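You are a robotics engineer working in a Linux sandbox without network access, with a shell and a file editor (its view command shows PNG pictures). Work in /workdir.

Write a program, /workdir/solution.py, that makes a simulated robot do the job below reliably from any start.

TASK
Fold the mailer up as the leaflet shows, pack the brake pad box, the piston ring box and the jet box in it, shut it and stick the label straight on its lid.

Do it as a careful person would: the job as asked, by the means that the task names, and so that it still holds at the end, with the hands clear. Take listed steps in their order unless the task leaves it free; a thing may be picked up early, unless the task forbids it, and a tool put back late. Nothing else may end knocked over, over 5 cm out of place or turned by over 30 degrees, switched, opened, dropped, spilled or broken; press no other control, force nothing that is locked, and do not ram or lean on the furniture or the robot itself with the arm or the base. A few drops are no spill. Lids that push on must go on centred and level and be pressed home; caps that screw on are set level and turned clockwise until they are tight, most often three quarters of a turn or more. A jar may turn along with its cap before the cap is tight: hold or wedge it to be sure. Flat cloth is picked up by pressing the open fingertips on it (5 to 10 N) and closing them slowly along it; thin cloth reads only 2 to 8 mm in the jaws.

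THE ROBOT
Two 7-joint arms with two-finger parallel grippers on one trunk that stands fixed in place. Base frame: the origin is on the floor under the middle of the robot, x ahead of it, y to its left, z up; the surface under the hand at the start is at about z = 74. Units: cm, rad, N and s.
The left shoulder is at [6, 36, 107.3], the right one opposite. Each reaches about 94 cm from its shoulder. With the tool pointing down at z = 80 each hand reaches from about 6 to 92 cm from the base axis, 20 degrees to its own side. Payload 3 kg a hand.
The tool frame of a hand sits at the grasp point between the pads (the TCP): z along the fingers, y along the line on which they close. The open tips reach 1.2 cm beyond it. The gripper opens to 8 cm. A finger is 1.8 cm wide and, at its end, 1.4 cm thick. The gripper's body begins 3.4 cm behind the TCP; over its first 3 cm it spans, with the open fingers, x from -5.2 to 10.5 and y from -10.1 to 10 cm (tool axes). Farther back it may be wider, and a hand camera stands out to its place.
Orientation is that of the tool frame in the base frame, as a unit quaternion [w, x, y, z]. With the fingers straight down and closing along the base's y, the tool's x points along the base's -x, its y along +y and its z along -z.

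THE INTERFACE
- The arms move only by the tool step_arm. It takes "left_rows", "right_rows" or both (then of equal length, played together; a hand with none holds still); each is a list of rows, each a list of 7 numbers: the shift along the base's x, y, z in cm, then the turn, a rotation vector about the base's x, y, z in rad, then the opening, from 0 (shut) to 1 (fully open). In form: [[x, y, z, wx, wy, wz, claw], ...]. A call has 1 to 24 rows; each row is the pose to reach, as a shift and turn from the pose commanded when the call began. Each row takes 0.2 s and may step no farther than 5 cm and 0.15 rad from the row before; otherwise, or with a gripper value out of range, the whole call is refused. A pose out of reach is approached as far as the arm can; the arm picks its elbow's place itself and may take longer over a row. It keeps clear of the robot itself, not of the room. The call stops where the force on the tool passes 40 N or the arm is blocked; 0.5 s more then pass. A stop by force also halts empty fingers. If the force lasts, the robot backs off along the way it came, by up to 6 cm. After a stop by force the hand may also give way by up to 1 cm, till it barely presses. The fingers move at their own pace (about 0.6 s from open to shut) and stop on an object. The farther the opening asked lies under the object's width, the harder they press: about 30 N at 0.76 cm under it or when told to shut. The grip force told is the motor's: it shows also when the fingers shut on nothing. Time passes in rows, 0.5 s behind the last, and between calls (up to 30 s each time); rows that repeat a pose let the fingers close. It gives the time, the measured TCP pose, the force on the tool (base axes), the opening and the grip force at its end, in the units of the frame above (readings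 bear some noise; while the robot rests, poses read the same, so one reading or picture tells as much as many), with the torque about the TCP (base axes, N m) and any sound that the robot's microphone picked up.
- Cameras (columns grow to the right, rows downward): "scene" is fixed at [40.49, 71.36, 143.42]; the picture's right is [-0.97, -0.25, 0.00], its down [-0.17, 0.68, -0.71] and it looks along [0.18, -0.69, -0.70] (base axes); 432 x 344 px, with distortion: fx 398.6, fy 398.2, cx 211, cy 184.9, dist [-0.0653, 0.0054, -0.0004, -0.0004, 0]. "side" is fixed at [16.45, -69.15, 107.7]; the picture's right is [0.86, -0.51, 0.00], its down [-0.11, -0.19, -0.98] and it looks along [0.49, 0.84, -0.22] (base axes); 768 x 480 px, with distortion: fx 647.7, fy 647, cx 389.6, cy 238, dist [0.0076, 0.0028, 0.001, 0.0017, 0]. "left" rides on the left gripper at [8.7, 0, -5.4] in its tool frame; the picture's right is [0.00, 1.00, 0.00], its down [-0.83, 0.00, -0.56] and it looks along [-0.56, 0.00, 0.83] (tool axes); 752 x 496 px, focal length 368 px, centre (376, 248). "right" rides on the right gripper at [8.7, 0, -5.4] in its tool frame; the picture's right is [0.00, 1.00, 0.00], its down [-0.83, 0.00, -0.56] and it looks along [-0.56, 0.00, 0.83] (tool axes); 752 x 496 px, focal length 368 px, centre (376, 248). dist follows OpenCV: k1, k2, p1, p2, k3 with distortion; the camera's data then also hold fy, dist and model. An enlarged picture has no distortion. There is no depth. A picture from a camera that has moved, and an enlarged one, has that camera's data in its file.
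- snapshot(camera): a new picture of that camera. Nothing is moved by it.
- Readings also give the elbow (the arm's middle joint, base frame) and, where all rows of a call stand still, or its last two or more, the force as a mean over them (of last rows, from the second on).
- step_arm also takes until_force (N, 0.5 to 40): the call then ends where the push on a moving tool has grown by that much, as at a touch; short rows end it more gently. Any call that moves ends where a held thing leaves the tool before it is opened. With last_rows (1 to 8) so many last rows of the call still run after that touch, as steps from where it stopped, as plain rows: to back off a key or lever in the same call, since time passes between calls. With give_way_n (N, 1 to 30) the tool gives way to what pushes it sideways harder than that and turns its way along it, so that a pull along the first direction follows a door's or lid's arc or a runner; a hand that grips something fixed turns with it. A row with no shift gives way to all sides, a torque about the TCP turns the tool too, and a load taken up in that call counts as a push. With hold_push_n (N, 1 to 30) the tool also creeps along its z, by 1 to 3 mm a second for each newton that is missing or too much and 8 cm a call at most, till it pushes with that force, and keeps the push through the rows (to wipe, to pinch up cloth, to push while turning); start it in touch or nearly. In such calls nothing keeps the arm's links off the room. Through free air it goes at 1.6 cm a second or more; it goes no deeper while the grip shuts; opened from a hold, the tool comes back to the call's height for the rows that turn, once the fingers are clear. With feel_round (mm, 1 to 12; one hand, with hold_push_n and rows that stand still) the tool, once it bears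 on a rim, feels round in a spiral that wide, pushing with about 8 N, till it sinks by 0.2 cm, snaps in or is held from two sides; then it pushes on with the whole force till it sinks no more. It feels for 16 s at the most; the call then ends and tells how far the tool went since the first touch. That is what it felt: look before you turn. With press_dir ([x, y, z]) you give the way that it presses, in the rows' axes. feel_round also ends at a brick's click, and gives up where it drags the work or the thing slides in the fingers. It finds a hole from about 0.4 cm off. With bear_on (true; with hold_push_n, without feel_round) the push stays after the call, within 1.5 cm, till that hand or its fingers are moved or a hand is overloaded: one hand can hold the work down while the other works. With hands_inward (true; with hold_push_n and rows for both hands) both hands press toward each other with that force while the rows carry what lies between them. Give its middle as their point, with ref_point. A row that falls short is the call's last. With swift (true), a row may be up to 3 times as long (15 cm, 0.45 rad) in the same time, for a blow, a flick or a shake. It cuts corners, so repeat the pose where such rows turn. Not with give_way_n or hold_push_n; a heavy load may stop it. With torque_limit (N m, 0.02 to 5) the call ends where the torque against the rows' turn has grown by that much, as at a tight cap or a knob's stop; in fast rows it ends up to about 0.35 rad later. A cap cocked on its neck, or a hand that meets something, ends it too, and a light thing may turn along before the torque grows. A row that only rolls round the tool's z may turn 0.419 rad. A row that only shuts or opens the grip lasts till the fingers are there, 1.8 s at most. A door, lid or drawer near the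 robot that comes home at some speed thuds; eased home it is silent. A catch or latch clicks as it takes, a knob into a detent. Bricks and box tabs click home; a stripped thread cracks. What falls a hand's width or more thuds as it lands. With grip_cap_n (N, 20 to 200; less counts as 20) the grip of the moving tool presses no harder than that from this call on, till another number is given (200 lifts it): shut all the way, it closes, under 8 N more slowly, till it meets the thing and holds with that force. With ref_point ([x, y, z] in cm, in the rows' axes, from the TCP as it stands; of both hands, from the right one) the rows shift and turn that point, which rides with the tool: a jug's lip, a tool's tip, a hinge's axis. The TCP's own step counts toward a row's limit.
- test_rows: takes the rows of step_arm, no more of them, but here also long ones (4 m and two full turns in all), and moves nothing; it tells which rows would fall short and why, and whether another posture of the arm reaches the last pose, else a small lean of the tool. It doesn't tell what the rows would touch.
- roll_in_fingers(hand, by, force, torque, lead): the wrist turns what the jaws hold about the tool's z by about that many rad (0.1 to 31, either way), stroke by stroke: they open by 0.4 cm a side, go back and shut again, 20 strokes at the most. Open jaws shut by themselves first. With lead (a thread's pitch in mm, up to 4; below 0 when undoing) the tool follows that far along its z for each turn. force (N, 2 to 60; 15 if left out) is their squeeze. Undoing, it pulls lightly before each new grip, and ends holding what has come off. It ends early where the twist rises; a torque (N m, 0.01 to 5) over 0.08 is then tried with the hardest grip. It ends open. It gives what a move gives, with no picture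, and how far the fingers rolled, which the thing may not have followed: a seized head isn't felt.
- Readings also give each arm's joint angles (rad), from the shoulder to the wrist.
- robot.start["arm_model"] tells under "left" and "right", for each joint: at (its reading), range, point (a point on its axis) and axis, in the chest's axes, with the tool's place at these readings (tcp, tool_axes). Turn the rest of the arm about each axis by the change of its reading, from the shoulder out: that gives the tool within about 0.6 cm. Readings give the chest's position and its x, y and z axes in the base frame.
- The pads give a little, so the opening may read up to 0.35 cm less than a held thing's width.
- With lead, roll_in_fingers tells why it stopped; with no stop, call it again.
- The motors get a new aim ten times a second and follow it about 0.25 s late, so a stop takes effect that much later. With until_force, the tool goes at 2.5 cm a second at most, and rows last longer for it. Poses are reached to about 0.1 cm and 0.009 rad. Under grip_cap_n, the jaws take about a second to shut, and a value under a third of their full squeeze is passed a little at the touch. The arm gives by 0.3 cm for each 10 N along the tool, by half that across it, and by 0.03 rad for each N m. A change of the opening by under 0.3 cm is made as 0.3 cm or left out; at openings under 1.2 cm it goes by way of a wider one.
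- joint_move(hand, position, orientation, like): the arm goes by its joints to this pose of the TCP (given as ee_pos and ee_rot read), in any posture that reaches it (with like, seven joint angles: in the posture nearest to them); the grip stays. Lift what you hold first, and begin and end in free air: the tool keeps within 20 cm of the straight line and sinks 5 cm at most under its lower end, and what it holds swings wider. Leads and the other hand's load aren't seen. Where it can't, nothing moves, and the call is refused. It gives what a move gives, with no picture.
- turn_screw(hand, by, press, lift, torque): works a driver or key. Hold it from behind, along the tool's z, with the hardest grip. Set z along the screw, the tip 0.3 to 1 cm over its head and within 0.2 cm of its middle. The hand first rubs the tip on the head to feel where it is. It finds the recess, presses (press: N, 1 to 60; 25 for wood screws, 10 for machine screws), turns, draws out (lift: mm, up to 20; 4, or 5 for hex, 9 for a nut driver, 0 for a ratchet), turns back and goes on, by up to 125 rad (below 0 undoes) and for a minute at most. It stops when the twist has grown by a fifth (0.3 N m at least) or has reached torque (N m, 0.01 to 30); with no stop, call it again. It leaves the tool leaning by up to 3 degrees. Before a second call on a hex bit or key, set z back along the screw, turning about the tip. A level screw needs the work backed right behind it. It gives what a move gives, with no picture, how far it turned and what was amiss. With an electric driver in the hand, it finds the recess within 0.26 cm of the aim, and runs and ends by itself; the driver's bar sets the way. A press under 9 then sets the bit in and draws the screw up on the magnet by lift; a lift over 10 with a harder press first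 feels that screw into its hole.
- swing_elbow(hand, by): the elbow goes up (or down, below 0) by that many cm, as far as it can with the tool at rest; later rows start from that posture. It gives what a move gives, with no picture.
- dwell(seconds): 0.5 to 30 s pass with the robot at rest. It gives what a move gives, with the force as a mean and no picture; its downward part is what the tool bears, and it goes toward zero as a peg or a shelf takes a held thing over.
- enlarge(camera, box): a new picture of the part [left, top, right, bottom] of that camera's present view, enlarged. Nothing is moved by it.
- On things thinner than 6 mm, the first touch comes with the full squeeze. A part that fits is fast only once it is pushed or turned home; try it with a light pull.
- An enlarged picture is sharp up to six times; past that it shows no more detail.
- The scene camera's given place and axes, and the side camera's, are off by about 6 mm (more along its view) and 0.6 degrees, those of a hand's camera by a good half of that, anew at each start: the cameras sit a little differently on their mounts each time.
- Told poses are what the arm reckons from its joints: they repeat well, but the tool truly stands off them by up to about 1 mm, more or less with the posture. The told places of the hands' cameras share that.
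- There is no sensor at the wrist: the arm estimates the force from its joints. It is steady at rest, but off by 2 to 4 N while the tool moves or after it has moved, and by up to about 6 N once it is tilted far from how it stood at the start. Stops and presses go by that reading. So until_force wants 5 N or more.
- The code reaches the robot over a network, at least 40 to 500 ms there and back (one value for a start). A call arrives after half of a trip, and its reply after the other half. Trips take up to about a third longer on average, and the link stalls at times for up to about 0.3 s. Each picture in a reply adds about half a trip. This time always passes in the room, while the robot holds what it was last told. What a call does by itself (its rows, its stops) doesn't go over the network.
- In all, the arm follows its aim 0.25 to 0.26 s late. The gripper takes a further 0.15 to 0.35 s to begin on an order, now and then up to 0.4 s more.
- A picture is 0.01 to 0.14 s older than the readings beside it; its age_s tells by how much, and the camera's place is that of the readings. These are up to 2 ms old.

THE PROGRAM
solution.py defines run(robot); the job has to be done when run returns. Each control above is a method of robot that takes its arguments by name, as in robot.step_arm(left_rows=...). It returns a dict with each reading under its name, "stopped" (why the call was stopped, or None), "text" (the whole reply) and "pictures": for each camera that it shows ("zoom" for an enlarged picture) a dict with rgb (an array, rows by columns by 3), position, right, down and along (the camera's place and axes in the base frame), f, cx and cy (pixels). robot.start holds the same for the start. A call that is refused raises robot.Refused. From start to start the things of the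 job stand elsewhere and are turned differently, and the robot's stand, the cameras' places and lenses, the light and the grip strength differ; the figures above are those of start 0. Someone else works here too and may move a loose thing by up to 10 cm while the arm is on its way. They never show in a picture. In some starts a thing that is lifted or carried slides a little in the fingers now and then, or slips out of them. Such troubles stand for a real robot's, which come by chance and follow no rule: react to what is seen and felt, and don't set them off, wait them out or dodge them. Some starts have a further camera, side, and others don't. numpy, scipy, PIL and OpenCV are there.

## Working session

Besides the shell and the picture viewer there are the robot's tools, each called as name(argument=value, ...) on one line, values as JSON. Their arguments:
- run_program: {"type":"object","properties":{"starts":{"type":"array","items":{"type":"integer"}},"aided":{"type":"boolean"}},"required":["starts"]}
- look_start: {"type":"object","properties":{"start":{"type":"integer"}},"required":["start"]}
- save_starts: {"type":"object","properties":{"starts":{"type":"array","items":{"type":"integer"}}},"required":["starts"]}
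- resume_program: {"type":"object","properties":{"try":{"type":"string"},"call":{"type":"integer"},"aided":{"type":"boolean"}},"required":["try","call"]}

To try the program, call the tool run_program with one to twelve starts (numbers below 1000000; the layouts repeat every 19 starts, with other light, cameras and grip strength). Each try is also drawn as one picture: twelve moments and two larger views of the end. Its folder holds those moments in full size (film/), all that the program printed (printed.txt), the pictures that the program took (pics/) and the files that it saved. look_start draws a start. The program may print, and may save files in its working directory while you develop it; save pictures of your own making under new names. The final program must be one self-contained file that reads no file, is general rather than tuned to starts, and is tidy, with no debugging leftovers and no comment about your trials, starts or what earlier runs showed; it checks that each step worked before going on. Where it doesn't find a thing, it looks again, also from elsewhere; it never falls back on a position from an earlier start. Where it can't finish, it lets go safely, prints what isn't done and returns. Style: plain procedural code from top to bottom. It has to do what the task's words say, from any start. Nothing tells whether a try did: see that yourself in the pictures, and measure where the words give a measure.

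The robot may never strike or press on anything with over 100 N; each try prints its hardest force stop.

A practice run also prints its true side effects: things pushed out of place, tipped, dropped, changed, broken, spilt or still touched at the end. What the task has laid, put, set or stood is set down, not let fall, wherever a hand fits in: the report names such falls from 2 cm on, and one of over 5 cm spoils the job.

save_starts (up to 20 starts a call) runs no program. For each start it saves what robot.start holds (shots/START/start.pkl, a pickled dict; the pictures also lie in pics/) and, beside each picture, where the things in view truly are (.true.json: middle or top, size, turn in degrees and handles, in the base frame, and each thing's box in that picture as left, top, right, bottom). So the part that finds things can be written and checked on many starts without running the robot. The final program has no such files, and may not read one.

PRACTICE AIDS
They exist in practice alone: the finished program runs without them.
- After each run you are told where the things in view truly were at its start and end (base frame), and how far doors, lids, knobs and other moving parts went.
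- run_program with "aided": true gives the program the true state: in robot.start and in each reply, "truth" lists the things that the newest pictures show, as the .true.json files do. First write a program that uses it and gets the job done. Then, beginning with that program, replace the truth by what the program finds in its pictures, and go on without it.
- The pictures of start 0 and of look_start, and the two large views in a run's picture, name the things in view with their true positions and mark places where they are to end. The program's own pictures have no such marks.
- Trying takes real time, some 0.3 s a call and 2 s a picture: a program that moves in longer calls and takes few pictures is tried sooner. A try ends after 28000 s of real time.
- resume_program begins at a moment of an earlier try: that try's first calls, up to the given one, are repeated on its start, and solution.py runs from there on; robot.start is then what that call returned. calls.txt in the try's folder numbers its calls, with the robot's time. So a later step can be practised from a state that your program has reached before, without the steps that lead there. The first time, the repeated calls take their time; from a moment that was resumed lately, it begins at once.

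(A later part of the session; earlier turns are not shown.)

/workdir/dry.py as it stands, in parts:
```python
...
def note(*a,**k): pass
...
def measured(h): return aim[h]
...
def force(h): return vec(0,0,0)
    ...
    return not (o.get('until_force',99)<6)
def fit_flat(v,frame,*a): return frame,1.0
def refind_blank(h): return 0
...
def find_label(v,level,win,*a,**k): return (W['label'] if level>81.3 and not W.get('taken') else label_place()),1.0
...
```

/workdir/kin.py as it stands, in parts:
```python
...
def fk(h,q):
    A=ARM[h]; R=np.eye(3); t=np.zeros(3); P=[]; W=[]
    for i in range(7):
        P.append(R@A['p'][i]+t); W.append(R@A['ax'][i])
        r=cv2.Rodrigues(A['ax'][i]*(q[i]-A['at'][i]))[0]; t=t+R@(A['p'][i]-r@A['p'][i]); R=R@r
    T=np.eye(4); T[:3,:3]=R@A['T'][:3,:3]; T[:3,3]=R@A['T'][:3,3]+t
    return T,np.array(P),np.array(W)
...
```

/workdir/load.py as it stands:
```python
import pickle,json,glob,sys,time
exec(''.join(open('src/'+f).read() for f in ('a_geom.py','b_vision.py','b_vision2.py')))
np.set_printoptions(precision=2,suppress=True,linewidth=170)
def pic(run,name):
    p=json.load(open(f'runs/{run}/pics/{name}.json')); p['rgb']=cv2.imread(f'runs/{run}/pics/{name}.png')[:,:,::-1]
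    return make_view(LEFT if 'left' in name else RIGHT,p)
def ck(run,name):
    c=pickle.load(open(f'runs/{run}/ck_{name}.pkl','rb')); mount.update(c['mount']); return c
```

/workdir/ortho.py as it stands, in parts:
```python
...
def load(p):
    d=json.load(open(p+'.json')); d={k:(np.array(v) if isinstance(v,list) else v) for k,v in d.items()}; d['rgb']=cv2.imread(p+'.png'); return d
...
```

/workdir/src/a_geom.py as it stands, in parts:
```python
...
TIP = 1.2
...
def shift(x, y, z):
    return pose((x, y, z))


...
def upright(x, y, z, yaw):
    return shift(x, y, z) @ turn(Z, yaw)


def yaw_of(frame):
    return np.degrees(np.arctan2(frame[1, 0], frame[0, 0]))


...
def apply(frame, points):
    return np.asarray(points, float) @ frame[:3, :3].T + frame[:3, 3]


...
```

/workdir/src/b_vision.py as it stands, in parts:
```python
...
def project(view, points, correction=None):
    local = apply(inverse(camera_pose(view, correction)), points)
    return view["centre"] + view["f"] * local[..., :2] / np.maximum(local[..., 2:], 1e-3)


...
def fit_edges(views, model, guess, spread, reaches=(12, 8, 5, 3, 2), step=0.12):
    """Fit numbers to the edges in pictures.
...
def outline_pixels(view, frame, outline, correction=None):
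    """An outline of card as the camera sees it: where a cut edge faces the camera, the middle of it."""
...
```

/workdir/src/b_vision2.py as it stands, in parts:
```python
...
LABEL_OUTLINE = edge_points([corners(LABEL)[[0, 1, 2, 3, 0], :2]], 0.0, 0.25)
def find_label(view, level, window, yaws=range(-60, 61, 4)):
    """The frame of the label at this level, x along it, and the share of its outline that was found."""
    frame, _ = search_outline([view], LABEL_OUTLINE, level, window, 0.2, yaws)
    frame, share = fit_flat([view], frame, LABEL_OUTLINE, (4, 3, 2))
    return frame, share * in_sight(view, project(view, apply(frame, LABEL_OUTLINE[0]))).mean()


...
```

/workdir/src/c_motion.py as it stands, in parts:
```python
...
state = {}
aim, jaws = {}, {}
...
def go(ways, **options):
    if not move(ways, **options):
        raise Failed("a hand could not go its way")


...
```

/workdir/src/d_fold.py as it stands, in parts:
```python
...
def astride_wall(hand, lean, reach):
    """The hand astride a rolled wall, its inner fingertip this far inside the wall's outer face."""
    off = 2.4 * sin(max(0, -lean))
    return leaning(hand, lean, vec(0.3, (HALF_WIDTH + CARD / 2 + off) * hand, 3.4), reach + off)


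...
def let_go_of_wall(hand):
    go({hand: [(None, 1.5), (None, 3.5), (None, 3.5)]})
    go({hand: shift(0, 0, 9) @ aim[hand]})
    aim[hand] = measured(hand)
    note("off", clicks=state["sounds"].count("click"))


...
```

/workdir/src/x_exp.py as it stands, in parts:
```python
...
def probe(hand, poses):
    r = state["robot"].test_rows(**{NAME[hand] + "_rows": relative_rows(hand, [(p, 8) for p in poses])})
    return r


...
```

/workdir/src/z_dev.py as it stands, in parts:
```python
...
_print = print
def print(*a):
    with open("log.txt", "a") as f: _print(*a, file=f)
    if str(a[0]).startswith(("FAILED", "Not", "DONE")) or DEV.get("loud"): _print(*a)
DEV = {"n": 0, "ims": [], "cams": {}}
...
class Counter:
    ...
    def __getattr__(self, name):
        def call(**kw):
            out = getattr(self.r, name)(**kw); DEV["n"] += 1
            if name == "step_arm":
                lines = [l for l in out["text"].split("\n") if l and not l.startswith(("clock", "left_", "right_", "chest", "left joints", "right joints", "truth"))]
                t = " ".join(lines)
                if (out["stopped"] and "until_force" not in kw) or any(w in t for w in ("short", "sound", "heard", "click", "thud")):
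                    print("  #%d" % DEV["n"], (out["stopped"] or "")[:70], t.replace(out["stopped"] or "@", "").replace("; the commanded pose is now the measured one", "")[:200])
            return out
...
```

```bash
cd /workdir && python3 - <<'E'
from kin import *
import re
for q4 in (3.037,2.95,2.85):
    T,P,W=fk(1,np.array([0,0,0,q4,0,1,0.])); print(q4,np.linalg.norm(P[4]-P[1]))
o=pickle.load(open('runs/052_start0/probe.pkl','rb'))
for k in ((25.6,-30,20,0),(25.6,-25,20,0),(25.6,-20,20,0),(30.7,-30,30,0),(30.7,-25,30,0),(30.7,-25,20,0),('down',80,-20)): print(k,o[k])
E
grep -h "j\[" runs/0*/log.txt runs/0*/printed.txt | cut -c1-200 | awk 'NR%6==0' | head -24
```

```text
3.037 21.248833799904357
2.95 24.088070906010984
2.85 27.33279927152022
(25.6, -30, 20, 0) right hand would fall short: row 1, 2, 3, 4 (row 1: joint 4 at its end (1 is at the shoulder); short by 6.6 cm and 0.0 rad; no clear posture reaches the last pose from here; it does with the tool turned by [-0.192, 0.175, -0.035] rad about the base axes)
(25.6, -25, 20, 0) right hand would fall short: row 1, 2, 3, 4 (row 1: joint 2, 4 at its end (1 is at the shoulder); short by 4.0 cm and 0.0 rad; another posture of the arm reaches the last pose)
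(25.6, -20, 20, 0) right hand would fall short: row 1, 2, 3, 4 (row 1: joint 4 at its end (1 is at the shoulder); short by 0.9 cm and 0.0 rad; another posture of the arm reaches the last pose)
(30.7, -30, 30, 0) right hand would fall short: row 1, 2, 3, 4 (row 1: joint 4 at its end (1 is at the shoulder); short by 0.9 cm and 0.0 rad; another posture of the arm reaches the last pose)
(30.7, -25, 30, 0) right hand would fall short: row 2 (row 2: joint 4 at its end (1 is at the shoulder); short by 6.7 cm and 0.489 rad; another posture of the arm reaches the last pose)
(30.7, -25, 20, 0) right hand would fall short: row 2 (row 2: joint 4 at its end (1 is at the shoulder); short by 6.4 cm and 0.314 rad; another posture of the arm reaches the last pose)
('down', 80, -20) right hand would fall short: row 2 (row 2: joint 4 at its end (1 is at the shoulder); short by 23.6 cm and 0.0 rad; no clear posture reaches the last pose from here; it does with the tool turned by [-0.192, -0.192, 0.0] rad about the base axes)
[318] wing set: B=90 Lw=104 Ri=100 Rw=172 Rt=80 M=[ 0.4  0.3  0.  -1.9  0. ] b[0.0, 3.7, 1.2] j[-3.1, -2.7, 1.1] p[2.3, -3.3, 1.1] | L[ 0  1 -1] 7.99 R[ 1 -4  0] 0.61
[341] lid free: F=88 Li=99 Lw=103 Lt=80 lid=91 Rw=103 Rt=80 flap=88 M=[-0.2  0.3  0.   0.1  0. ] b[0.03, 3.6, 1.2] j[-3.3, -2.79, 1.1] p[2.28, -3.48, 1.1] | L[ 0  0 -2] 6.19 R[1 0 1] 7.99
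4 l j[0.73, 0.38, -0.18, 2.69, 0.65, 0.1, -1.66] e[ 21  24 134] f[ 1  2 23] r j[-1.76, 0.52, 1.89, 2.84, -0.28, 0.42, 0.1] e[ 11 -51 136] f[1 1 2]
22 l j[0.72, 0.38, -0.18, 2.69, 0.65, 0.1, -1.66] e[ 21  24 134] f[ 0  1 25] r j[-1.66, 0.55, 1.76, 2.82, -0.05, 0.38, 0.33] e[ 13 -52 135] f[1 1 0]
 l j[0.78, 0.5, -0.58, 2.41, 1.87, 1.6, 0.37] e[ 24  24 132] f[-1  3 -1] r j[0.55, 0.49, -0.3, 2.31, 1.79, 1.49, 0.38] e[ 26 -27 132] f[ 3 -2  1]
```

```bash
cd /workdir && ls runs/051_start35/pics | grep right.png | tr '\n' ' '; python3 - <<'E'
exec(open('load.py').read())
import os
ims=[]
for run,ckn in (('051_start35','17'),('051_start30','17'),('051_start36','17'),('051_start28','17')):
    c=ck(run,ckn); F=c['job']['label']
    names=sorted(os.path.basename(f)[:-4] for f in glob.glob(f'runs/{run}/pics/*right.png')); v=pic(run,names[5])
    p=project(v,F[:3,3]).astype(int); im=cv2.resize(v['rgb'][:,:,::-1].astype(np.uint8),None,fx=2,fy=2,interpolation=cv2.INTER_CUBIC)
    for q in project(v,apply(F,LABEL_OUTLINE[0]))[::2]: cv2.circle(im,tuple((q*2+.5).astype(int)),1,(0,0,255),-1)
    im=cv2.copyMakeBorder(im,200,200,200,200,0); ims.append(im[2*p[1]+20:2*p[1]+380,2*p[0]+50:2*p[0]+350]); print(p)
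cv2.imwrite('v/m.jpg',np.hstack(ims))
E
```

```text
000_right.png 004_right.png 008_right.png 011_right.png 016_right.png 019_right.png 022_right.png 024_right.png 028_right.png 030_right.png 034_right.png 036_right.png [378 208]
[368 212]
[377 206]
[368 207]
```

View /workdir/v/m.jpg

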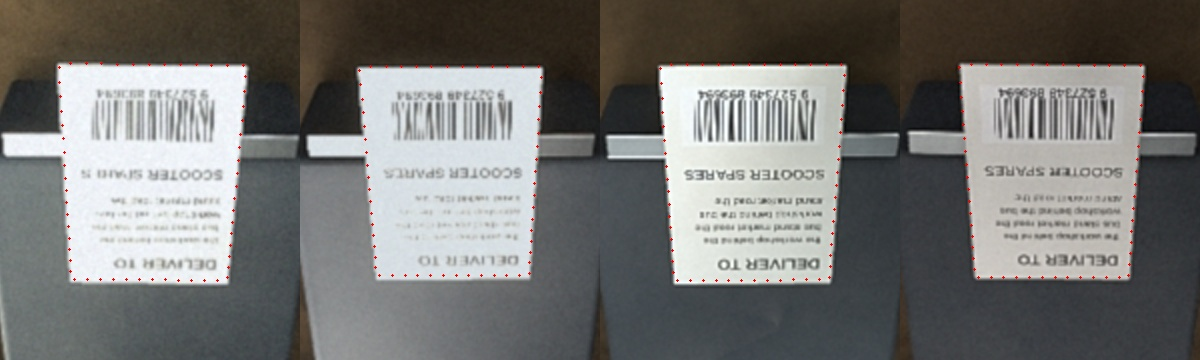

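```bash
cd /workdir && cat > ed.py <<'E'
def sub(f,a,b):
    f='src/'+f+'.py'; s=open(f).read(); assert s.count(a)==1,(f,a,s.count(a)); open(f,'w').write(s.replace(a,b))
def redef(f,name,new):
    import re
    f='src/'+f+'.py'; s=open(f).read(); m=re.search(r'^def '+name+r'\(.*?(?=^\S|\Z)',s,re.S|re.M); 
    m=re.search(r'^def '+name+r'\(.*?\n(?=\n\n\S|\Z)',s,re.S|re.M); assert m,name
    open(f,'w').write(s[:m.start()]+new.strip('\n')+'\n'+s[m.end():])
E
python3 - <<'E'
from ed import *
redef('b_vision','fit_flat','''
def fit_flat(views, frame, outline, reaches=(16, 12, 8, 5, 3, 2), glare=0.001):
    """Fit the place of a thing to the outline of parts that lie flat; with glare it may look that much larger."""
    def model(n, view):
        return outline_pixels(view, frame @ upright(n[0], n[1], 0, n[2]), (outline[0] * (1 + n[3]), outline[1]))

    n, share = fit_edges(views, model, (0, 0, 0, 0), (3, 3, 6, glare), reaches)
    return frame @ upright(n[0], n[1], 0, n[2]), share
''')
sub('b_vision2','LABEL_OUTLINE, (4, 3, 2))','LABEL_OUTLINE, (4, 3, 2), 0.02)')
sub('z_dev','''            if name == "step_arm":
''','''            if name in ("step_arm", "joint_move", "swing_elbow"):
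                with open("joints.txt", "a") as f:
                    _print(DEV["n"], traceback.extract_stack()[-4].name, *np.round(np.concatenate([out[h + k] for h in ("left", "right") for k in ("_joint angles", "_ee_pos", "_ee_rot")]), 3).tolist(), file=f)
''')
E
cat > src/x_exp.py <<'E'


def lock_test(hand):
    def nt(tag): note(tag, pic=False, clicks=state["sounds"].count("click"), z=measured(hand)[2, 3] - TIP - 74)
    state["sounds"] = ""
    closing = ((-10, 2.4), (-7.7, 1.9), (-5, 1.6), (0, 1.3))
    go({hand: [astride_wall(hand, *stop) for stop in closing for _ in range(3)]}, spin=0.04); nt("1.3")
    go({hand: shift(0, 0, -0.85) @ aim[hand]}, step=0.12, slack=2); nt("down")
    go({hand: [(None, 0.95)] * 5}, slack=2); nt("0.95")
    go({hand: [(None, 0.5)] * 5}, slack=2); nt("0.5")
    go({hand: [(None, 1.3)] * 5}, slack=2); nt("1.3")
    go({hand: shift(0, 0, 0.6) @ aim[hand]}); nt("up")
    let_go_of_wall(hand)
E
python3 - <<'E'
exec(open('load.py').read())
import os
for run in ['051_start%d'%s for s in (35,30,36,28,22,34,27,20)]+['049_start9']:
    c=ck(run,'17'); F=c['job']['label']
    names=sorted(os.path.basename(f)[:-4] for f in glob.glob(f'runs/{run}/pics/*right.png')); v=pic(run,names[5])
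    G,sh=find_label(v,81.5,[(m-14,m+14) for m in F[:2,3]]); print(run,G[:2,3],round(yaw_of(G),1),round(sh,2),end=' | ')
E
python3 build.py "lock_test(RIGHT)" 051_start20 161 "{'cam':'scene'}"
```

```text
051_start35 [ 56.49 -37.97] 19.8 0.97 | 051_start30 [ 53.55 -20.74] 14.6 0.98 | 051_start36 [ 58.88 -26.28] -18.3 1.0 | 051_start28 [ 52.96 -18.47] -21.0 1.0 | 051_start22 [ 60.68 -40.77] 29.2 1.0 | 051_start34 [ 60.   -25.84] 13.7 0.98 | 051_start27 [ 68.57 -32.66] -30.5 0.96 | 051_start20 [ 64.27 -38.85] 0.5 0.97 | 049_start9 [ 52.85 -18.55] -21.3 1.0 | resume 051_start20 call 161
```

resume_program(try="051_start20", call=161, aided=true)

```text
start 20: the program ran to its end; ended at 417 s after 18 calls; force stops 0; side effects: parcel back is still touched; parcel left dust is still touched; parcel left back ear is still touched; picture: runs/053_start20/film.png
truly, at the start (base frame, cm): mailer middle [47.1, -10.3, 74.1], turned -109.0 degrees; brake pad box middle [66.4, 17.9, 74.9], turned 38.0 degrees; mailer inside top [47.5, -10.5, 74.3], turned -109.0 degrees; piston ring box middle [81.3, 20.3, 74.8], turned -135.0 degrees; jet box middle [65.6, 5.8, 74.8], turned -105.0 degrees; label middle [64.3, -38.9, 81.5], turned -89.0 degrees; mailer right back ear middle [52.2, -25.1, 74.1], turned to 0.0 degrees (shut 90.0, open 0.0); mailer back wall middle [56.3, -13.5, 74.1], turned to -0.0 degrees (shut 90.0, open 0.0); mailer right outer wall middle [42.8, -23.0, 74.1], turned to 0.0 degrees (shut 90.0, open 0.0); mailer right wall top middle [41.5, -26.7, 74.1], turned to 0.0 degrees (shut 90.0, open 0.0); mailer right lid wing middle [61.7, -27.4, 74.1], turned to 0.0 degrees (shut 90.0, open 0.0); mailer lid middle [65.3, -16.6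, 74.1], turned to -0.0 degrees (shut 90.0, open 0.0); mailer right inner wall middle [40.3, -30.3, 74.1], turned to 0.0 degrees (shut 90.0, open 0.0); mailer right front ear middle [34.1, -18.8, 74.1], turned to -0.0 degrees (shut 90.0, open 0.0); mailer front wall middle [38.0, -7.2, 74.1], turned to 0.0 degrees (shut 90.0, open 0.0); mailer left back ear middle [60.2, -1.9, 74.1], turned to 0.0 degrees (shut 90.0, open 0.0)
truly, at the end (base frame, cm): mailer middle [43.8, -6.8, 74.2], turned -88.0 degrees; brake pad box middle [66.4, 17.9, 74.9], turned 38.0 degrees; mailer inside top [44.2, -6.8, 74.3], turned -88.0 degrees; piston ring box middle [81.3, 20.3, 74.8], turned -135.0 degrees; jet box middle [65.6, 5.8, 74.8], turned -105.0 degrees; label middle [64.3, -38.9, 81.5], turned -89.0 degrees; mailer left back ear middle [49.4, 0.2, 77.6], turned to 172.0 degrees (shut 90.0, open 0.0); mailer right wall top middle [44.1, -16.3, 81.4], turned to 69.2 degrees (shut 90.0, open 0.0); mailer right lid wing middle [51.5, -17.9, 87.2], turned to -1.2 degrees (shut 90.0, open 0.0); mailer left outer wall middle [43.3, 6.6, 74.2], turned to 0.5 degrees (shut 90.0, open 0.0); mailer back wall middle [50.0, -6.6, 77.7], turned to 88.0 degrees (shut 90.0, open 0.0); mailer right inner wall middle [44.1, -15.9, 78.0], turned to 109.7 degrees (shut 90.0, open 0.0); mailer right outer wall middle [44.1, -16.6, 77.7], turned to 89.9 degrees (shut 90.0, open 0.0); mailer left front ear middle [39.8, 2.3, 77.7], turned to 96.0 degrees (shut 90.0, open 0.0); mailer left lid wing middle [51.0, 4.8, 87.2], turned to -6.1 degrees (shut 90.0, open 0.0); mailer right front ear middle [40.5, -16.4, 77.7], turned to 89.6 degrees (shut 90.0, open 0.0)
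truly, parts that move: mailer right back ear turns from 90 (shut) to 0 (open) degrees: 0 at the start, -0.1 to 172 on the way, 89.6 at the end; mailer back wall turns from 90 (shut) to 0 (open) degrees: -0 at the start, -0.1 to 136.4 on the way, 88 at the end; mailer right outer wall turns from 90 (shut) to 0 (open) degrees: 0 at the start, -2 to 90.5 on the way, 89.9 at the end; mailer right wall top turns from 90 (shut) to 0 (open) degrees: 0 at the start, -0.3 to 98.4 on the way, 69.2 at the end; mailer right lid wing turns from 90 (shut) to 0 (open) degrees: 0 at the start, -5 to 0.6 on the way, -1.2 at the end; mailer lid turns from 90 (shut) to 0 (open) degrees: -0 at the start, -7.7 to 1.1 on the way, -6.8 at the end; mailer right inner wall turns from 90 (shut) to 0 (open) degrees: 0 at the start, -0.2 to 109.7 on the way, 109.7 at the end; mailer right front ear turns from 90 (shut) to 0 (open) degrees: -0 at the start, -37.4 to 172 on the way, 89.6 at the end
DONE 179
```

```bash
cd /workdir; cut -c1-220 runs/053_start20/log.txt; grep -h -E "\] (-10|closed|pressed|off|140)" runs/04*/log.txt runs/03*/log.txt | grep -v "lid=[89]" | sed 's/B=[0-9]* //; s/[LR][bf]e=[0-9]* //g; s/[LR]w=[-0-9]* //g' | cut -c1-150 | tail -30
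```

```text
  #163 stopped in row 6 (right hand): the held thing left the tool; the comma 
  #164 stopped in row 10 (right hand): the held thing left the tool; the comm 
[166] 1.3: B=88 Lbe=172 Lfe=96 Lw=-6 Ri=107 Rt=69 M=[ 0.1 -0.1  0.1  0.4  0. ] | L[0 0 0] 0.51 R[ 2 -2 -2] 1.13 clicks=0 z=3.49
[168] down: B=88 Lbe=172 Lfe=96 Lw=-6 Ri=108 Rt=69 M=[0.1 0.  0.1 0.4 0. ] | L[1 2 0] 0.51 R[ 1 -4  9] 1.17 clicks=0 z=3.02
[170] 0.95: B=88 Lbe=172 Lfe=96 Lw=-6 Ri=109 Rt=69 M=[0.1 0.  0.1 0.4 0. ] | L[1 2 0] 0.51 R[ 1 -5 10] 1.05 clicks=0 z=3.01
[172] 0.5: B=88 Lbe=172 Lfe=96 Lw=-6 Ri=109 Rt=69 M=[0.1 0.  0.1 0.4 0. ] | L[1 2 0] 0.51 R[ 1 -5 10] 1.01 clicks=0 z=3.01
[174] 1.3: B=88 Lbe=172 Lfe=96 Lw=-6 Ri=110 Rt=69 M=[ 0.1 -0.1  0.1  0.4  0. ] | L[ 1 -1  1] 0.51 R[ 1 -2 -1] 1.33 clicks=0 z=2.99
[176] up: B=88 Lbe=172 Lfe=96 Lw=-6 Ri=110 Rt=69 M=[0.1 0.  0.1 0.4 0. ] | L[0 0 1] 0.51 R[ 1 -1 -1] 1.33 clicks=0 z=3.23
[179] off: B=88 Lbe=172 Lfe=96 Lw=-6 Ri=110 Rt=69 M=[ 0.1 -0.1  0.1  0.4  0. ] | L[0 0 1] 0.51 R[ 2  0 -2] 3.55 clicks=0
DONE 179
[165] 140: Ri=41 Rt=95 M=[ 0.2 -0.1  0.2  0.4  0. ] | L[ 1  2 -4] 0.49 R[ 2 -1  4] 3.17
[167] -10: Ri=57 Rt=99 M=[ 0.2 -0.1  0.2  0.4  0. ] | L[ 0  1 -4] 0.49 R[1 0 3] 3.17
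[170] closed: Ri=100 Rt=80 M=[ 0.2 -0.1  0.2  0.4  0. ] | L[-1  1 -2] 0.49 R[ 1 -1  0] 0.97
[172] pressed: Ri=99 M=[ 0.2 -0.1  0.2  0.4  0. ] | L[ 0  1 -3] 0.49 R[-2 -1 13] 1.01
[176] off: Rt=82 M=[ 0.3 -0.1  0.2  0.4  0. ] | L[ 0  0 -1] 0.49 R[ 1 -2  0] 3.47
[204] 140: Li=48 Lt=99 Rt=82 M=[ 0.1 -0.9  0.2 -0.1  0. ] | L[ 1 -2  1] 3.26 R[ 3  4 -1] 0.29
[206] -10: Li=62 Lt=99 Rt=82 M=[ 0.1 -0.8  0.2  0.9  0. ] | L[ 0 -5  5] 3.29 R[ 2  5 -1] 0.29
[209] closed: F=89 Li=100 Lt=80 Rt=82 M=[ 0.1 -0.3  0.2  0.9  0. ] | L[-2 -5  0] 1.01 R[3 5 0] 0.29
[211] pressed: F=89 Li=100 Rt=82 M=[ 0.1 -0.3  0.2  0.9  0. ] | L[-2 -5  9] 0.99 R[2 5 0] 0.29
[215] off: Rt=82 M=[ 0.1 -0.5  0.2  0.9  0. ] | L[ 1  0 -2] 3.49 R[2 0 1] 0.29
[307] off: Ri=97 Rt=82 M=[0.5 0.  0.2 2.4 0. ] | L[-1  2 -1] 0.58 R[ 2  0 -1] 3.55
[159] 140: Ri=41 Ro=89 Rt=94 M=[ 0.   0.1  0.  -0.6  0. ] | L[-1  4  6] 0.50 R[ 1 -2  2] 3.20
[161] -10: Ri=56 Rt=98 M=[0.1 0.  0.  0.4 0. ] | L[-1  1  5] 0.50 R[2 2 0] 3.46
[163] closed: Ri=108 Rt=69 M=[0.1 0.  0.1 0.4 0. ] | L[-2  2  4] 0.50 R[ 1 -2  2] 1.12
[165] pressed: Ri=108 Rt=69 M=[0.1 0.  0.  0.4 0. ] | L[-2  2  4] 0.50 R[ 0 -3 13] 1.15
[170] off: Ri=101 Rt=78 M=[0.  0.  0.1 0.4 0. ] | L[-2  3  1] 0.50 R[ 1  2 -2] 3.53
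[198] 140: Li=53 Lt=86 Ri=101 Rt=79 M=[ 0.1 -0.1  0.1  0.1  0. ] | L[-1  1  2] 3.10 R[ 0  2 -2] 0.29
[200] -10: Li=66 Lo=89 Lt=91 Ri=100 Rt=79 M=[ 0.1 -0.1  0.1  0.1  0. ] | L[ 0 -2  0] 3.46 R[ 0  3 -3] 0.29
[203] closed: Li=104 Lt=76 Ri=100 Rt=79 M=[ 0.1 -0.   0.1  0.1  0. ] | L[ 0  0 -1] 1.01 R[ 1  3 -2] 0.29
[205] pressed: Li=100 Lt=80 Ri=100 Rt=79 M=[ 0.1 -0.1  0.1  0.1  0. ] | L[-5  1  9] 1.01 R[ 0  2 -3] 0.29
[209] off: Li=99 Lt=80 Ri=100 Rt=79 M=[ 0.1 -0.1  0.1  0.1  0. ] | L[-1  0 -1] 3.49 R[ 0  0 -3] 0.29
[301] off: Lt=80 Ri=100 Rt=79 M=[-0.1 -0.   0.   0.1  0. ] | L[-4  4  2] 0.65 R[ 2 -1 -1] 3.53grep: runs/03*/log.txt: No such file or directory
```

```bash
cd /workdir && cat > src/x_exp.py <<'E'


def lock_test(hand):
    def nt(tag): note(tag, pic=False, clicks=state["sounds"].count("click"), z=measured(hand)[2, 3] - TIP - 74)
    state["sounds"] = ""
    aim[hand] = measured(hand)
    for k in range(6):
        go({hand: shift(0, 0, -0.22) @ aim[hand]}, step=0.12, slack=2); nt("down")
        if force(hand)[2] > 26 or "click" in state["sounds"]: break
    go({hand: [(None, 0.95)] * 5}, slack=2); nt("0.95")
    go({hand: [(None, 1.3)] * 5}, slack=2); nt("1.3")
    go({hand: shift(0, 0, 1.2) @ aim[hand]}); nt("up")
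    let_go_of_wall(hand)
E
python3 build.py "lock_test(RIGHT)" 053_start20 174 "{'cam':'scene'}"
```

```text
resume 053_start20 call 174
```

resume_program(try="053_start20", call=174, aided=true)

```text
start 20: the program ran to its end; ended at 425 s after 16 calls; force stops 0; side effects: parcel back is still touched; parcel left dust is still touched; parcel left back ear is still touched; picture: runs/054_start20/film.png
truly, at the start (base frame, cm): mailer middle [47.1, -10.3, 74.1], turned -109.0 degrees; brake pad box middle [66.4, 17.9, 74.9], turned 38.0 degrees; mailer inside top [47.5, -10.5, 74.3], turned -109.0 degrees; piston ring box middle [81.3, 20.3, 74.8], turned -135.0 degrees; jet box middle [65.6, 5.8, 74.8], turned -105.0 degrees; label middle [64.3, -38.9, 81.5], turned -89.0 degrees; mailer right back ear middle [52.2, -25.1, 74.1], turned to 0.0 degrees (shut 90.0, open 0.0); mailer back wall middle [56.3, -13.5, 74.1], turned to -0.0 degrees (shut 90.0, open 0.0); mailer right outer wall middle [42.8, -23.0, 74.1], turned to 0.0 degrees (shut 90.0, open 0.0); mailer right wall top middle [41.5, -26.7, 74.1], turned to 0.0 degrees (shut 90.0, open 0.0); mailer right lid wing middle [61.7, -27.4, 74.1], turned to 0.0 degrees (shut 90.0, open 0.0); mailer lid middle [65.3, -16.6, 74.1], turned to -0.0 degrees (shut 90.0, open 0.0); mailer right inner wall middle [40.3, -30.3, 74.1], turned to 0.0 degrees (shut 90.0, open 0.0); mailer right front ear middle [34.1, -18.8, 74.1], turned to -0.0 degrees (shut 90.0, open 0.0); mailer front wall middle [38.0, -7.2, 74.1], turned to 0.0 degrees (shut 90.0, open 0.0); mailer left back ear middle [60.2, -1.9, 74.1], turned to 0.0 degrees (shut 90.0, open 0.0)
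truly, at the end (base frame, cm): mailer middle [43.8, -6.8, 74.2], turned -88.0 degrees; brake pad box middle [66.4, 17.9, 74.9], turned 38.0 degrees; mailer inside top [44.2, -6.8, 74.3], turned -88.0 degrees; piston ring box middle [81.3, 20.3, 74.8], turned -135.0 degrees; jet box middle [65.6, 5.8, 74.8], turned -105.0 degrees; label middle [64.3, -38.9, 81.5], turned -89.0 degrees; mailer left back ear middle [49.4, 0.2, 77.6], turned to 172.0 degrees (shut 90.0, open 0.0); mailer right wall top middle [44.1, -16.3, 81.4], turned to 69.5 degrees (shut 90.0, open 0.0); mailer right lid wing middle [51.5, -17.9, 87.2], turned to -1.2 degrees (shut 90.0, open 0.0); mailer left outer wall middle [43.3, 6.6, 74.2], turned to 0.4 degrees (shut 90.0, open 0.0); mailer back wall middle [50.0, -6.6, 77.7], turned to 88.1 degrees (shut 90.0, open 0.0); mailer right inner wall middle [44.1, -15.8, 78.0], turned to 107.7 degrees (shut 90.0, open 0.0); mailer right outer wall middle [44.1, -16.6, 77.7], turned to 89.8 degrees (shut 90.0, open 0.0); mailer left front ear middle [39.8, 2.3, 77.7], turned to 96.0 degrees (shut 90.0, open 0.0); mailer left lid wing middle [50.9, 4.8, 87.2], turned to -6.2 degrees (shut 90.0, open 0.0); mailer right front ear middle [40.5, -16.4, 77.7], turned to 89.6 degrees (shut 90.0, open 0.0)
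truly, parts that move: mailer right back ear turns from 90 (shut) to 0 (open) degrees: 0 at the start, 0 to 91.4 on the way, 89.6 at the end; mailer back wall turns from 90 (shut) to 0 (open) degrees: -0 at the start, -0 to 88.2 on the way, 88.1 at the end; mailer right outer wall turns from 90 (shut) to 0 (open) degrees: 0 at the start, 0 to 90.3 on the way, 89.8 at the end; mailer right wall top turns from 90 (shut) to 0 (open) degrees: 0 at the start, 0 to 98.4 on the way, 69.5 at the end; mailer right lid wing turns from 90 (shut) to 0 (open) degrees: 0 at the start, -1.2 to 0 on the way, -1.2 at the end; mailer lid turns from 90 (shut) to 0 (open) degrees: -0 at the start, -0 to -0 on the way, -0 at the end; mailer right inner wall turns from 90 (shut) to 0 (open) degrees: 0 at the start, 0 to 110 on the way, 107.7 at the end; mailer right front ear turns from 90 (shut) to 0 (open) degrees: -0 at the start, -0 to 91.1 on the way, 89.6 at the end
DONE 190
```

```bash
cd /workdir; cut -c1-220 runs/054_start20/log.txt | sed 's/B=[0-9]* //; s/[LR][bf]e=[0-9]* //g; s/[LR]w=[-0-9]* //g'
```

```text
[177] down: Ri=110 Rt=69 M=[0.1 0.  0.1 0.4 0. ] | L[ 2 -1  0] 0.51 R[-5 -4 16] 1.33 clicks=0 z=3.01
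[179] down: Ri=110 Rt=69 M=[0.1 0.  0.1 0.4 0. ] | L[2 0 0] 0.51 R[-4 -4 21] 1.33 clicks=0 z=3.01
[181] down: Ri=110 Rt=69 M=[0.1 0.  0.1 0.4 0. ] | L[ 2  0 -1] 0.51 R[-6 -5 26] 1.33 clicks=0 z=3.01
[183] 0.95: Ri=109 Rt=70 M=[0.1 0.  0.1 0.4 0. ] | L[3 1 0] 0.51 R[-4 -7 27] 1.17 clicks=0 z=2.96
[185] 1.3: Ri=108 Rt=70 M=[ 0.1 -0.1  0.1  0.4  0. ] | L[0 0 1] 0.51 R[ 2 -1 -1] 1.29 clicks=0 z=3.0
[187] up: Ri=108 Rt=70 M=[0.1 0.  0.1 0.4 0. ] | L[0 0 1] 0.51 R[ 2 -3 -1] 1.33 clicks=0 z=3.14
[190] off: Ri=108 Rt=70 M=[ 0.1 -0.1  0.1  0.4  0. ] | L[ 0 -2  0] 0.51 R[ 2 -2  0] 3.51 clicks=0
DONE 190
```

```bash
cd /workdir && ls && wc -l src/*.py && cat build.py ed.py && cat src/a_geom.py src/c_motion.py
```

```text
build.py
chk.py
dry.py
e1.py
ed.py
geo.py
kin.py
lay.pkl
lib0.py
load.py
mont.py
ortho.py
pics
runs
shots
solution.py
src
start0
summ.py
t_box.py
t_chk.py
t_col.py
t_draw.py
t_lay.py
t_leaf.py
t_leaf2.py
t_leaf3.py
t_left.py
t_mail.py
t_pack.py
t_place.py
t_shift.py
t_shut.py
t_vis.py
v
vis0.py
  167 src/a_geom.py
  172 src/b_vision.py
  113 src/b_vision2.py
   99 src/c_motion.py
  414 src/d_fold.py
  173 src/e_pack.py
   95 src/f_shut.py
   73 src/g_label.py
   13 src/x_exp.py
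   85 src/z_dev.py
 1404 total
import sys,glob,pickle,base64,zlib
# usage: build.py "stage1;stage2" [try ck] [opts]
ALL='survey;locate_label;drag_to_edge;take_front_wall;crease_back_wall;fold_ears;raise_side_wall(RIGHT);roll_side_wall(RIGHT);let_go_of_wall(RIGHT);hold_front_wall(RIGHT);release_back_wall(LEFT);raise_side_wall(LEFT);roll_side_wall(LEFT);let_go_of_wall(LEFT);let_go_of_front_wall(RIGHT);pack;hold_side_wall(RIGHT);fold_wing(LEFT);let_go_of_wall(RIGHT) ;fold_wing(RIGHT);release_wing(LEFT);fold_flap(LEFT);release_wing(RIGHT);lower_lid(LEFT);push_lid_down(LEFT);look_into_mailer(LEFT);go({LEFT:park(LEFT)});locate_label( );take_label;lay_label;press_label;check_label'.split(';')
def expand(t):
    if '..' not in t: return [t]
    a,b=t.split('..'); return ALL[ALL.index(a) if a else 0:ALL.index(b)+1 if b else None]
stages=[x for t in sys.argv[1].split(';') for x in expand(t)]; res=''; opts='{}'
rest=sys.argv[2:]
if rest and rest[-1].startswith('{'): opts=rest.pop()
if rest:
    raw=open(f'runs/{rest[0]}/ck_{rest[1]}.pkl','rb').read(); res=base64.b64encode(zlib.compress(raw)).decode(); print('resume',rest[0],'call',pickle.loads(raw)['n'])
src=''.join(open(f).read() for f in sorted(glob.glob('src/[a-x]_*.py')))+open('src/z_dev.py').read()
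src+=f'\nSTAGES={stages!r}\nRESUME={res!r}\nOPTS={opts}\n'
compile(src,'solution.py','exec'); open('solution.py','w').write(src)
def sub(f,a,b):
    f='src/'+f+'.py'; s=open(f).read(); assert s.count(a)==1,(f,a,s.count(a)); open(f,'w').write(s.replace(a,b))
def redef(f,name,new):
    import re
    f='src/'+f+'.py'; s=open(f).read(); m=re.search(r'^def '+name+r'\(.*?(?=^\S|\Z)',s,re.S|re.M); 
    m=re.search(r'^def '+name+r'\(.*?\n(?=\n\n\S|\Z)',s,re.S|re.M); assert m,name
    open(f,'w').write(s[:m.start()]+new.strip('\n')+'\n'+s[m.end():])
"""Fold a mailer from its flat blank, pack three boxes, shut it and label it."""
import re

import cv2
import numpy as np
from scipy.optimize import least_squares
from scipy.signal import fftconvolve
from scipy.spatial.transform import Rotation

LEFT, RIGHT = 1, -1
NAME = {LEFT: "left", RIGHT: "right"}
X, Y, Z = np.eye(3)
CARD = 0.3
TIP = 1.2
FINGER = 1.4


# ---------------------------------------------------------------- geometry

def vec(*values):
    return np.array(values, float)


def unit(v):
    return np.asarray(v, float) / np.linalg.norm(v)


def sin(degrees):
    return np.sin(np.radians(degrees))


def cos(degrees):
    return np.cos(np.radians(degrees))


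def wrap(degrees, period=360):
    return (degrees + period / 2) % period - period / 2


def pose(place=(0, 0, 0), rotation=np.eye(3)):
    frame = np.eye(4)
    frame[:3, :3], frame[:3, 3] = rotation, place
    return frame


def shift(x, y, z):
    return pose((x, y, z))


def turn(axis, degrees, point=(0, 0, 0)):
    """A turn about the axis through a point."""
    rotation = cv2.Rodrigues(unit(axis) * np.radians(degrees))[0]
    return pose(point - rotation @ point, rotation)


def upright(x, y, z, yaw):
    return shift(x, y, z) @ turn(Z, yaw)


def yaw_of(frame):
    return np.degrees(np.arctan2(frame[1, 0], frame[0, 0]))


def inverse(frame):
    return pose(-frame[:3, :3].T @ frame[:3, 3], frame[:3, :3].T)


def apply(frame, points):
    return np.asarray(points, float) @ frame[:3, :3].T + frame[:3, 3]


def tool(place, fingers, camera):
    """A hand pose from the way its fingers point and the side its camera is on."""
    z = unit(fingers)
    x = unit(camera - z * (z @ camera))
    return pose(place, np.stack([x, np.cross(z, x), z], 1))


def difference(a, b):
    """The shift and the rotation vector that lead from pose a to pose b."""
    return b[:3, 3] - a[:3, 3], Rotation.from_matrix(b[:3, :3] @ a[:3, :3].T).as_rotvec()


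def attitude(frame):
    """A hand's swing from straight down and its roll from having the camera toward the robot."""
    axis = np.cross(-Z, frame[:3, 2])
    swing = axis / (np.linalg.norm(axis) + 1e-9) * np.arccos(np.clip(-frame[2, 2], -1, 1))
    camera = cv2.Rodrigues(swing)[0].T @ frame[:3, 0]
    return vec(*swing[:2], np.arctan2(camera[1], -camera[0]))


def between(a, b, share):
    """A pose on the way from one hand pose to another; the wrist never rolls through its dead zone."""
    x, y, roll = attitude(a) + share * (attitude(b) - attitude(a))
    rotation = cv2.Rodrigues(vec(x, y, 0))[0] @ tool(Z, -Z, vec(-np.cos(roll), np.sin(roll), 0))[:3, :3]
    return pose(a[:3, 3] + share * (b[:3, 3] - a[:3, 3]), rotation)


# ---------------------------------------------------------------- the mailer
# Its frame lies on the table under the middle of the base: x runs toward the
# lid, y to the left. Each panel has a parent, a point on its crease, the way it
# leads off from that crease, and its cut edges on the flat blank.

HALF_DEPTH, HALF_WIDTH = 6.13, 9.85
WALL, WALL_TOP, INNER_WALL = 7.07, 0.69, 6.84
EAR_Y, WING_Y = 9.5, 8.67
LID_X, FLAP_X = 13.24, 25.23


def make_panels():
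    panels = {"base": (None, None, None, [])}

    def add(name, parent, crease, way, *edges):
        panels[name] = (parent, vec(*crease, CARD / 2), vec(*way, 0), [np.array(e, float) for e in edges])

    add("front", "base", (-HALF_DEPTH, 0), (-1, 0), [(-13.2, 9.5), (-13.2, 1.1)], [(-13.2, -1.1), (-13.2, -9.5)])
    add("back", "base", (HALF_DEPTH, 0), (1, 0))
    add("lid", "back", (LID_X, 0), (1, 0))
    corner = [(FLAP_X, 8.2), (29.7, 8.2), (30.7, 7.93), (31.43, 7.2), (31.7, 6.2)]
    add("flap", "lid", (FLAP_X, 0), (1, 0), [(x, -y) for x, y in corner] + corner[::-1])
    ear = [(13.05, 9.5), (12.87, 12.6), (11.5, 15.2), (6.8, 15.2)]
    wing = [(24.6, WING_Y), (22.42, 14.83), (18.5, 14.83), (16.4, 13.3), (14.8, 11.8), (13.98, 10.5), (13.58, 9.2)]
    for side in (LEFT, RIGHT):
        def line(points, end=1):
            return [(end * x, side * y) for x, y in points][::side * end]

        add(("front ear", side), "front", (0, side * EAR_Y), (0, side), line(ear, -1))
        add(("back ear", side), "back", (0, side * EAR_Y), (0, side), line(ear))
        add(("wing", side), "lid", (0, side * WING_Y), (0, side), line(wing))
        outer = [(6.28, 15.2), (6.28, 16.92)]
        add(("outer", side), "base", (0, side * HALF_WIDTH), (0, side), line(outer), line(outer, -1))
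        add(("top", side), ("outer", side), (0, side * 16.92), (0, side))
        add(("inner", side), ("top", side), (0, side * 17.61), (0, side),
            line([(5.9, 17.61), (5.6, 24.45), (4.6, 24.45)]), line([(1.9, 24.45), (-1.9, 24.45)]),
            line([(5.9, 17.61), (5.6, 24.45), (4.6, 24.45)], -1))
    return panels


PANELS = make_panels()


def panel_pose(name, folds):
    """Where a panel lies when the creases stand at the given angles."""
    parent, crease, way, _ = PANELS[name]
    if parent is None:
        return np.eye(4)
    above = panel_pose(parent, folds)
    return above @ turn(np.cross(way, Z), folds[name], crease) if folds.get(name) else above


def edge_points(lines, height, spacing=0.5):
    """Points along lines that run anticlockwise round a shape, and their directions."""
    points, ways = [], []
    for line in lines:
        for a, b in zip(line[:-1], line[1:]):
            length = np.linalg.norm(b - a)
            count = max(1, int(length / spacing))
            points += [(*(a + (b - a) * (i + 0.5) / count), height) for i in range(count)]
            ways += [(*((b - a) / length), 0)] * count
    return np.array(points), np.array(ways)


BLANK_OUTLINE = edge_points([line for panel in PANELS.values() for line in panel[3]], CARD)


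def side_outline(*sides):
    return edge_points([line for part in ("outer", "inner") for side in sides for line in PANELS[part, side][3]], CARD)


# ---------------------------------------------------------------- moving

class Failed(Exception):
    """A step could not be finished."""


state = {}
aim, jaws = {}, {}


def measured(hand):
    w, x, y, z = state["reply"][NAME[hand] + "_ee_rot"]
    return pose(state["reply"][NAME[hand] + "_ee_pos"], Rotation.from_quat([x, y, z, w]).as_matrix())


def opening(hand):
    return state["reply"][NAME[hand] + "_opening"]


def force(hand):
    return np.array(state["reply"][NAME[hand] + "_contact_force"], float)


def begin(robot):
    state.update(robot=robot, reply=robot.dwell(seconds=0.5), sounds="")
    for hand in (LEFT, RIGHT):
        aim[hand], jaws[hand] = measured(hand), min(8.0, opening(hand))


def wait(seconds):
    state["reply"] = state["robot"].dwell(seconds=seconds)


def plan_rows(ways, step, spin):
    """Cut the hands' ways, lists of poses or of (pose, jaw width), into equally many short rows."""
    stops = {}
    for hand, way in ways.items():
        stops[hand] = [(aim[hand], jaws[hand])]
        for stop in way if isinstance(way, list) else [way]:
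            target, width = stop if isinstance(stop, tuple) else (stop, stops[hand][-1][1])
            stops[hand].append((stops[hand][-1][0] if target is None else target, width))
    longest = max(map(len, stops.values()))
    rows = {hand: [] for hand in ways}
    for i in range(1, longest):
        legs = {hand: (way[min(i, len(way)) - 1], way[min(i, len(way) - 1)]) for hand, way in stops.items()}
        sizes = [4 * np.linalg.norm(difference(between(a[0], b[0], k / 4), between(a[0], b[0], (k + 1) / 4)), axis=1)
                 / (step, spin) for a, b in legs.values() for k in range(4)]
        count = max(1, int(np.ceil(np.max(sizes) - 1e-6)))
        for hand, (a, b) in legs.items():
            rows[hand] += [(between(a[0], b[0], (k + 1) / count), b[1]) for k in range(count)]
    return rows


def relative_rows(hand, rows):
    return [[*map(float, np.concatenate(difference(aim[hand], target))), float(np.clip(width / 8, 0, 1))]
            for target, width in rows]


def move(ways, step=4.0, spin=0.13, slack=1.2, carrying=False, **options):
    """Move one hand or both along their ways. False where something stopped them or they fell short."""
    rows = plan_rows(ways, step, spin)
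    total, done = len(next(iter(rows.values()))), 0
    while done < total:
        part = {hand: rows[hand][done:done + min(24, int(2.6 / spin))] for hand in rows}
        reply = state["reply"] = state["robot"].step_arm(
            **{NAME[hand] + "_rows": relative_rows(hand, part[hand]) for hand in part}, **options)
        state["sounds"] += reply["text"]
        stopped = reply["stopped"] or ""
        row = re.search(r"row (\d+)", stopped)
        count = min(int(row.group(1)) if row else 24, len(next(iter(part.values()))))
        short = False
        for hand in part:
            aim[hand], jaws[hand] = part[hand][count - 1]
            off, askew = np.linalg.norm(difference(aim[hand], measured(hand)), axis=1)
            if stopped or off > slack or askew > slack / 10:
                aim[hand], short = measured(hand), True
        if short and (carrying or "held thing" not in stopped):
            return False
        done += count
        if short:
            rows = {hand: rows[hand][:done] + bridge + rows[hand][done:]
                    for hand, bridge in plan_rows({hand: part[hand][count - 1] for hand in part}, step, spin).items()}
            total = len(next(iter(rows.values())))
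    return True


def go(ways, **options):
    if not move(ways, **options):
        raise Failed("a hand could not go its way")


def set_jaws(hand, width, **options):
    move({hand: [(None, width)] * 2}, **options)


def look(hand):
    return make_view(hand, state["robot"].snapshot(camera=NAME[hand])["pictures"][NAME[hand]])
```

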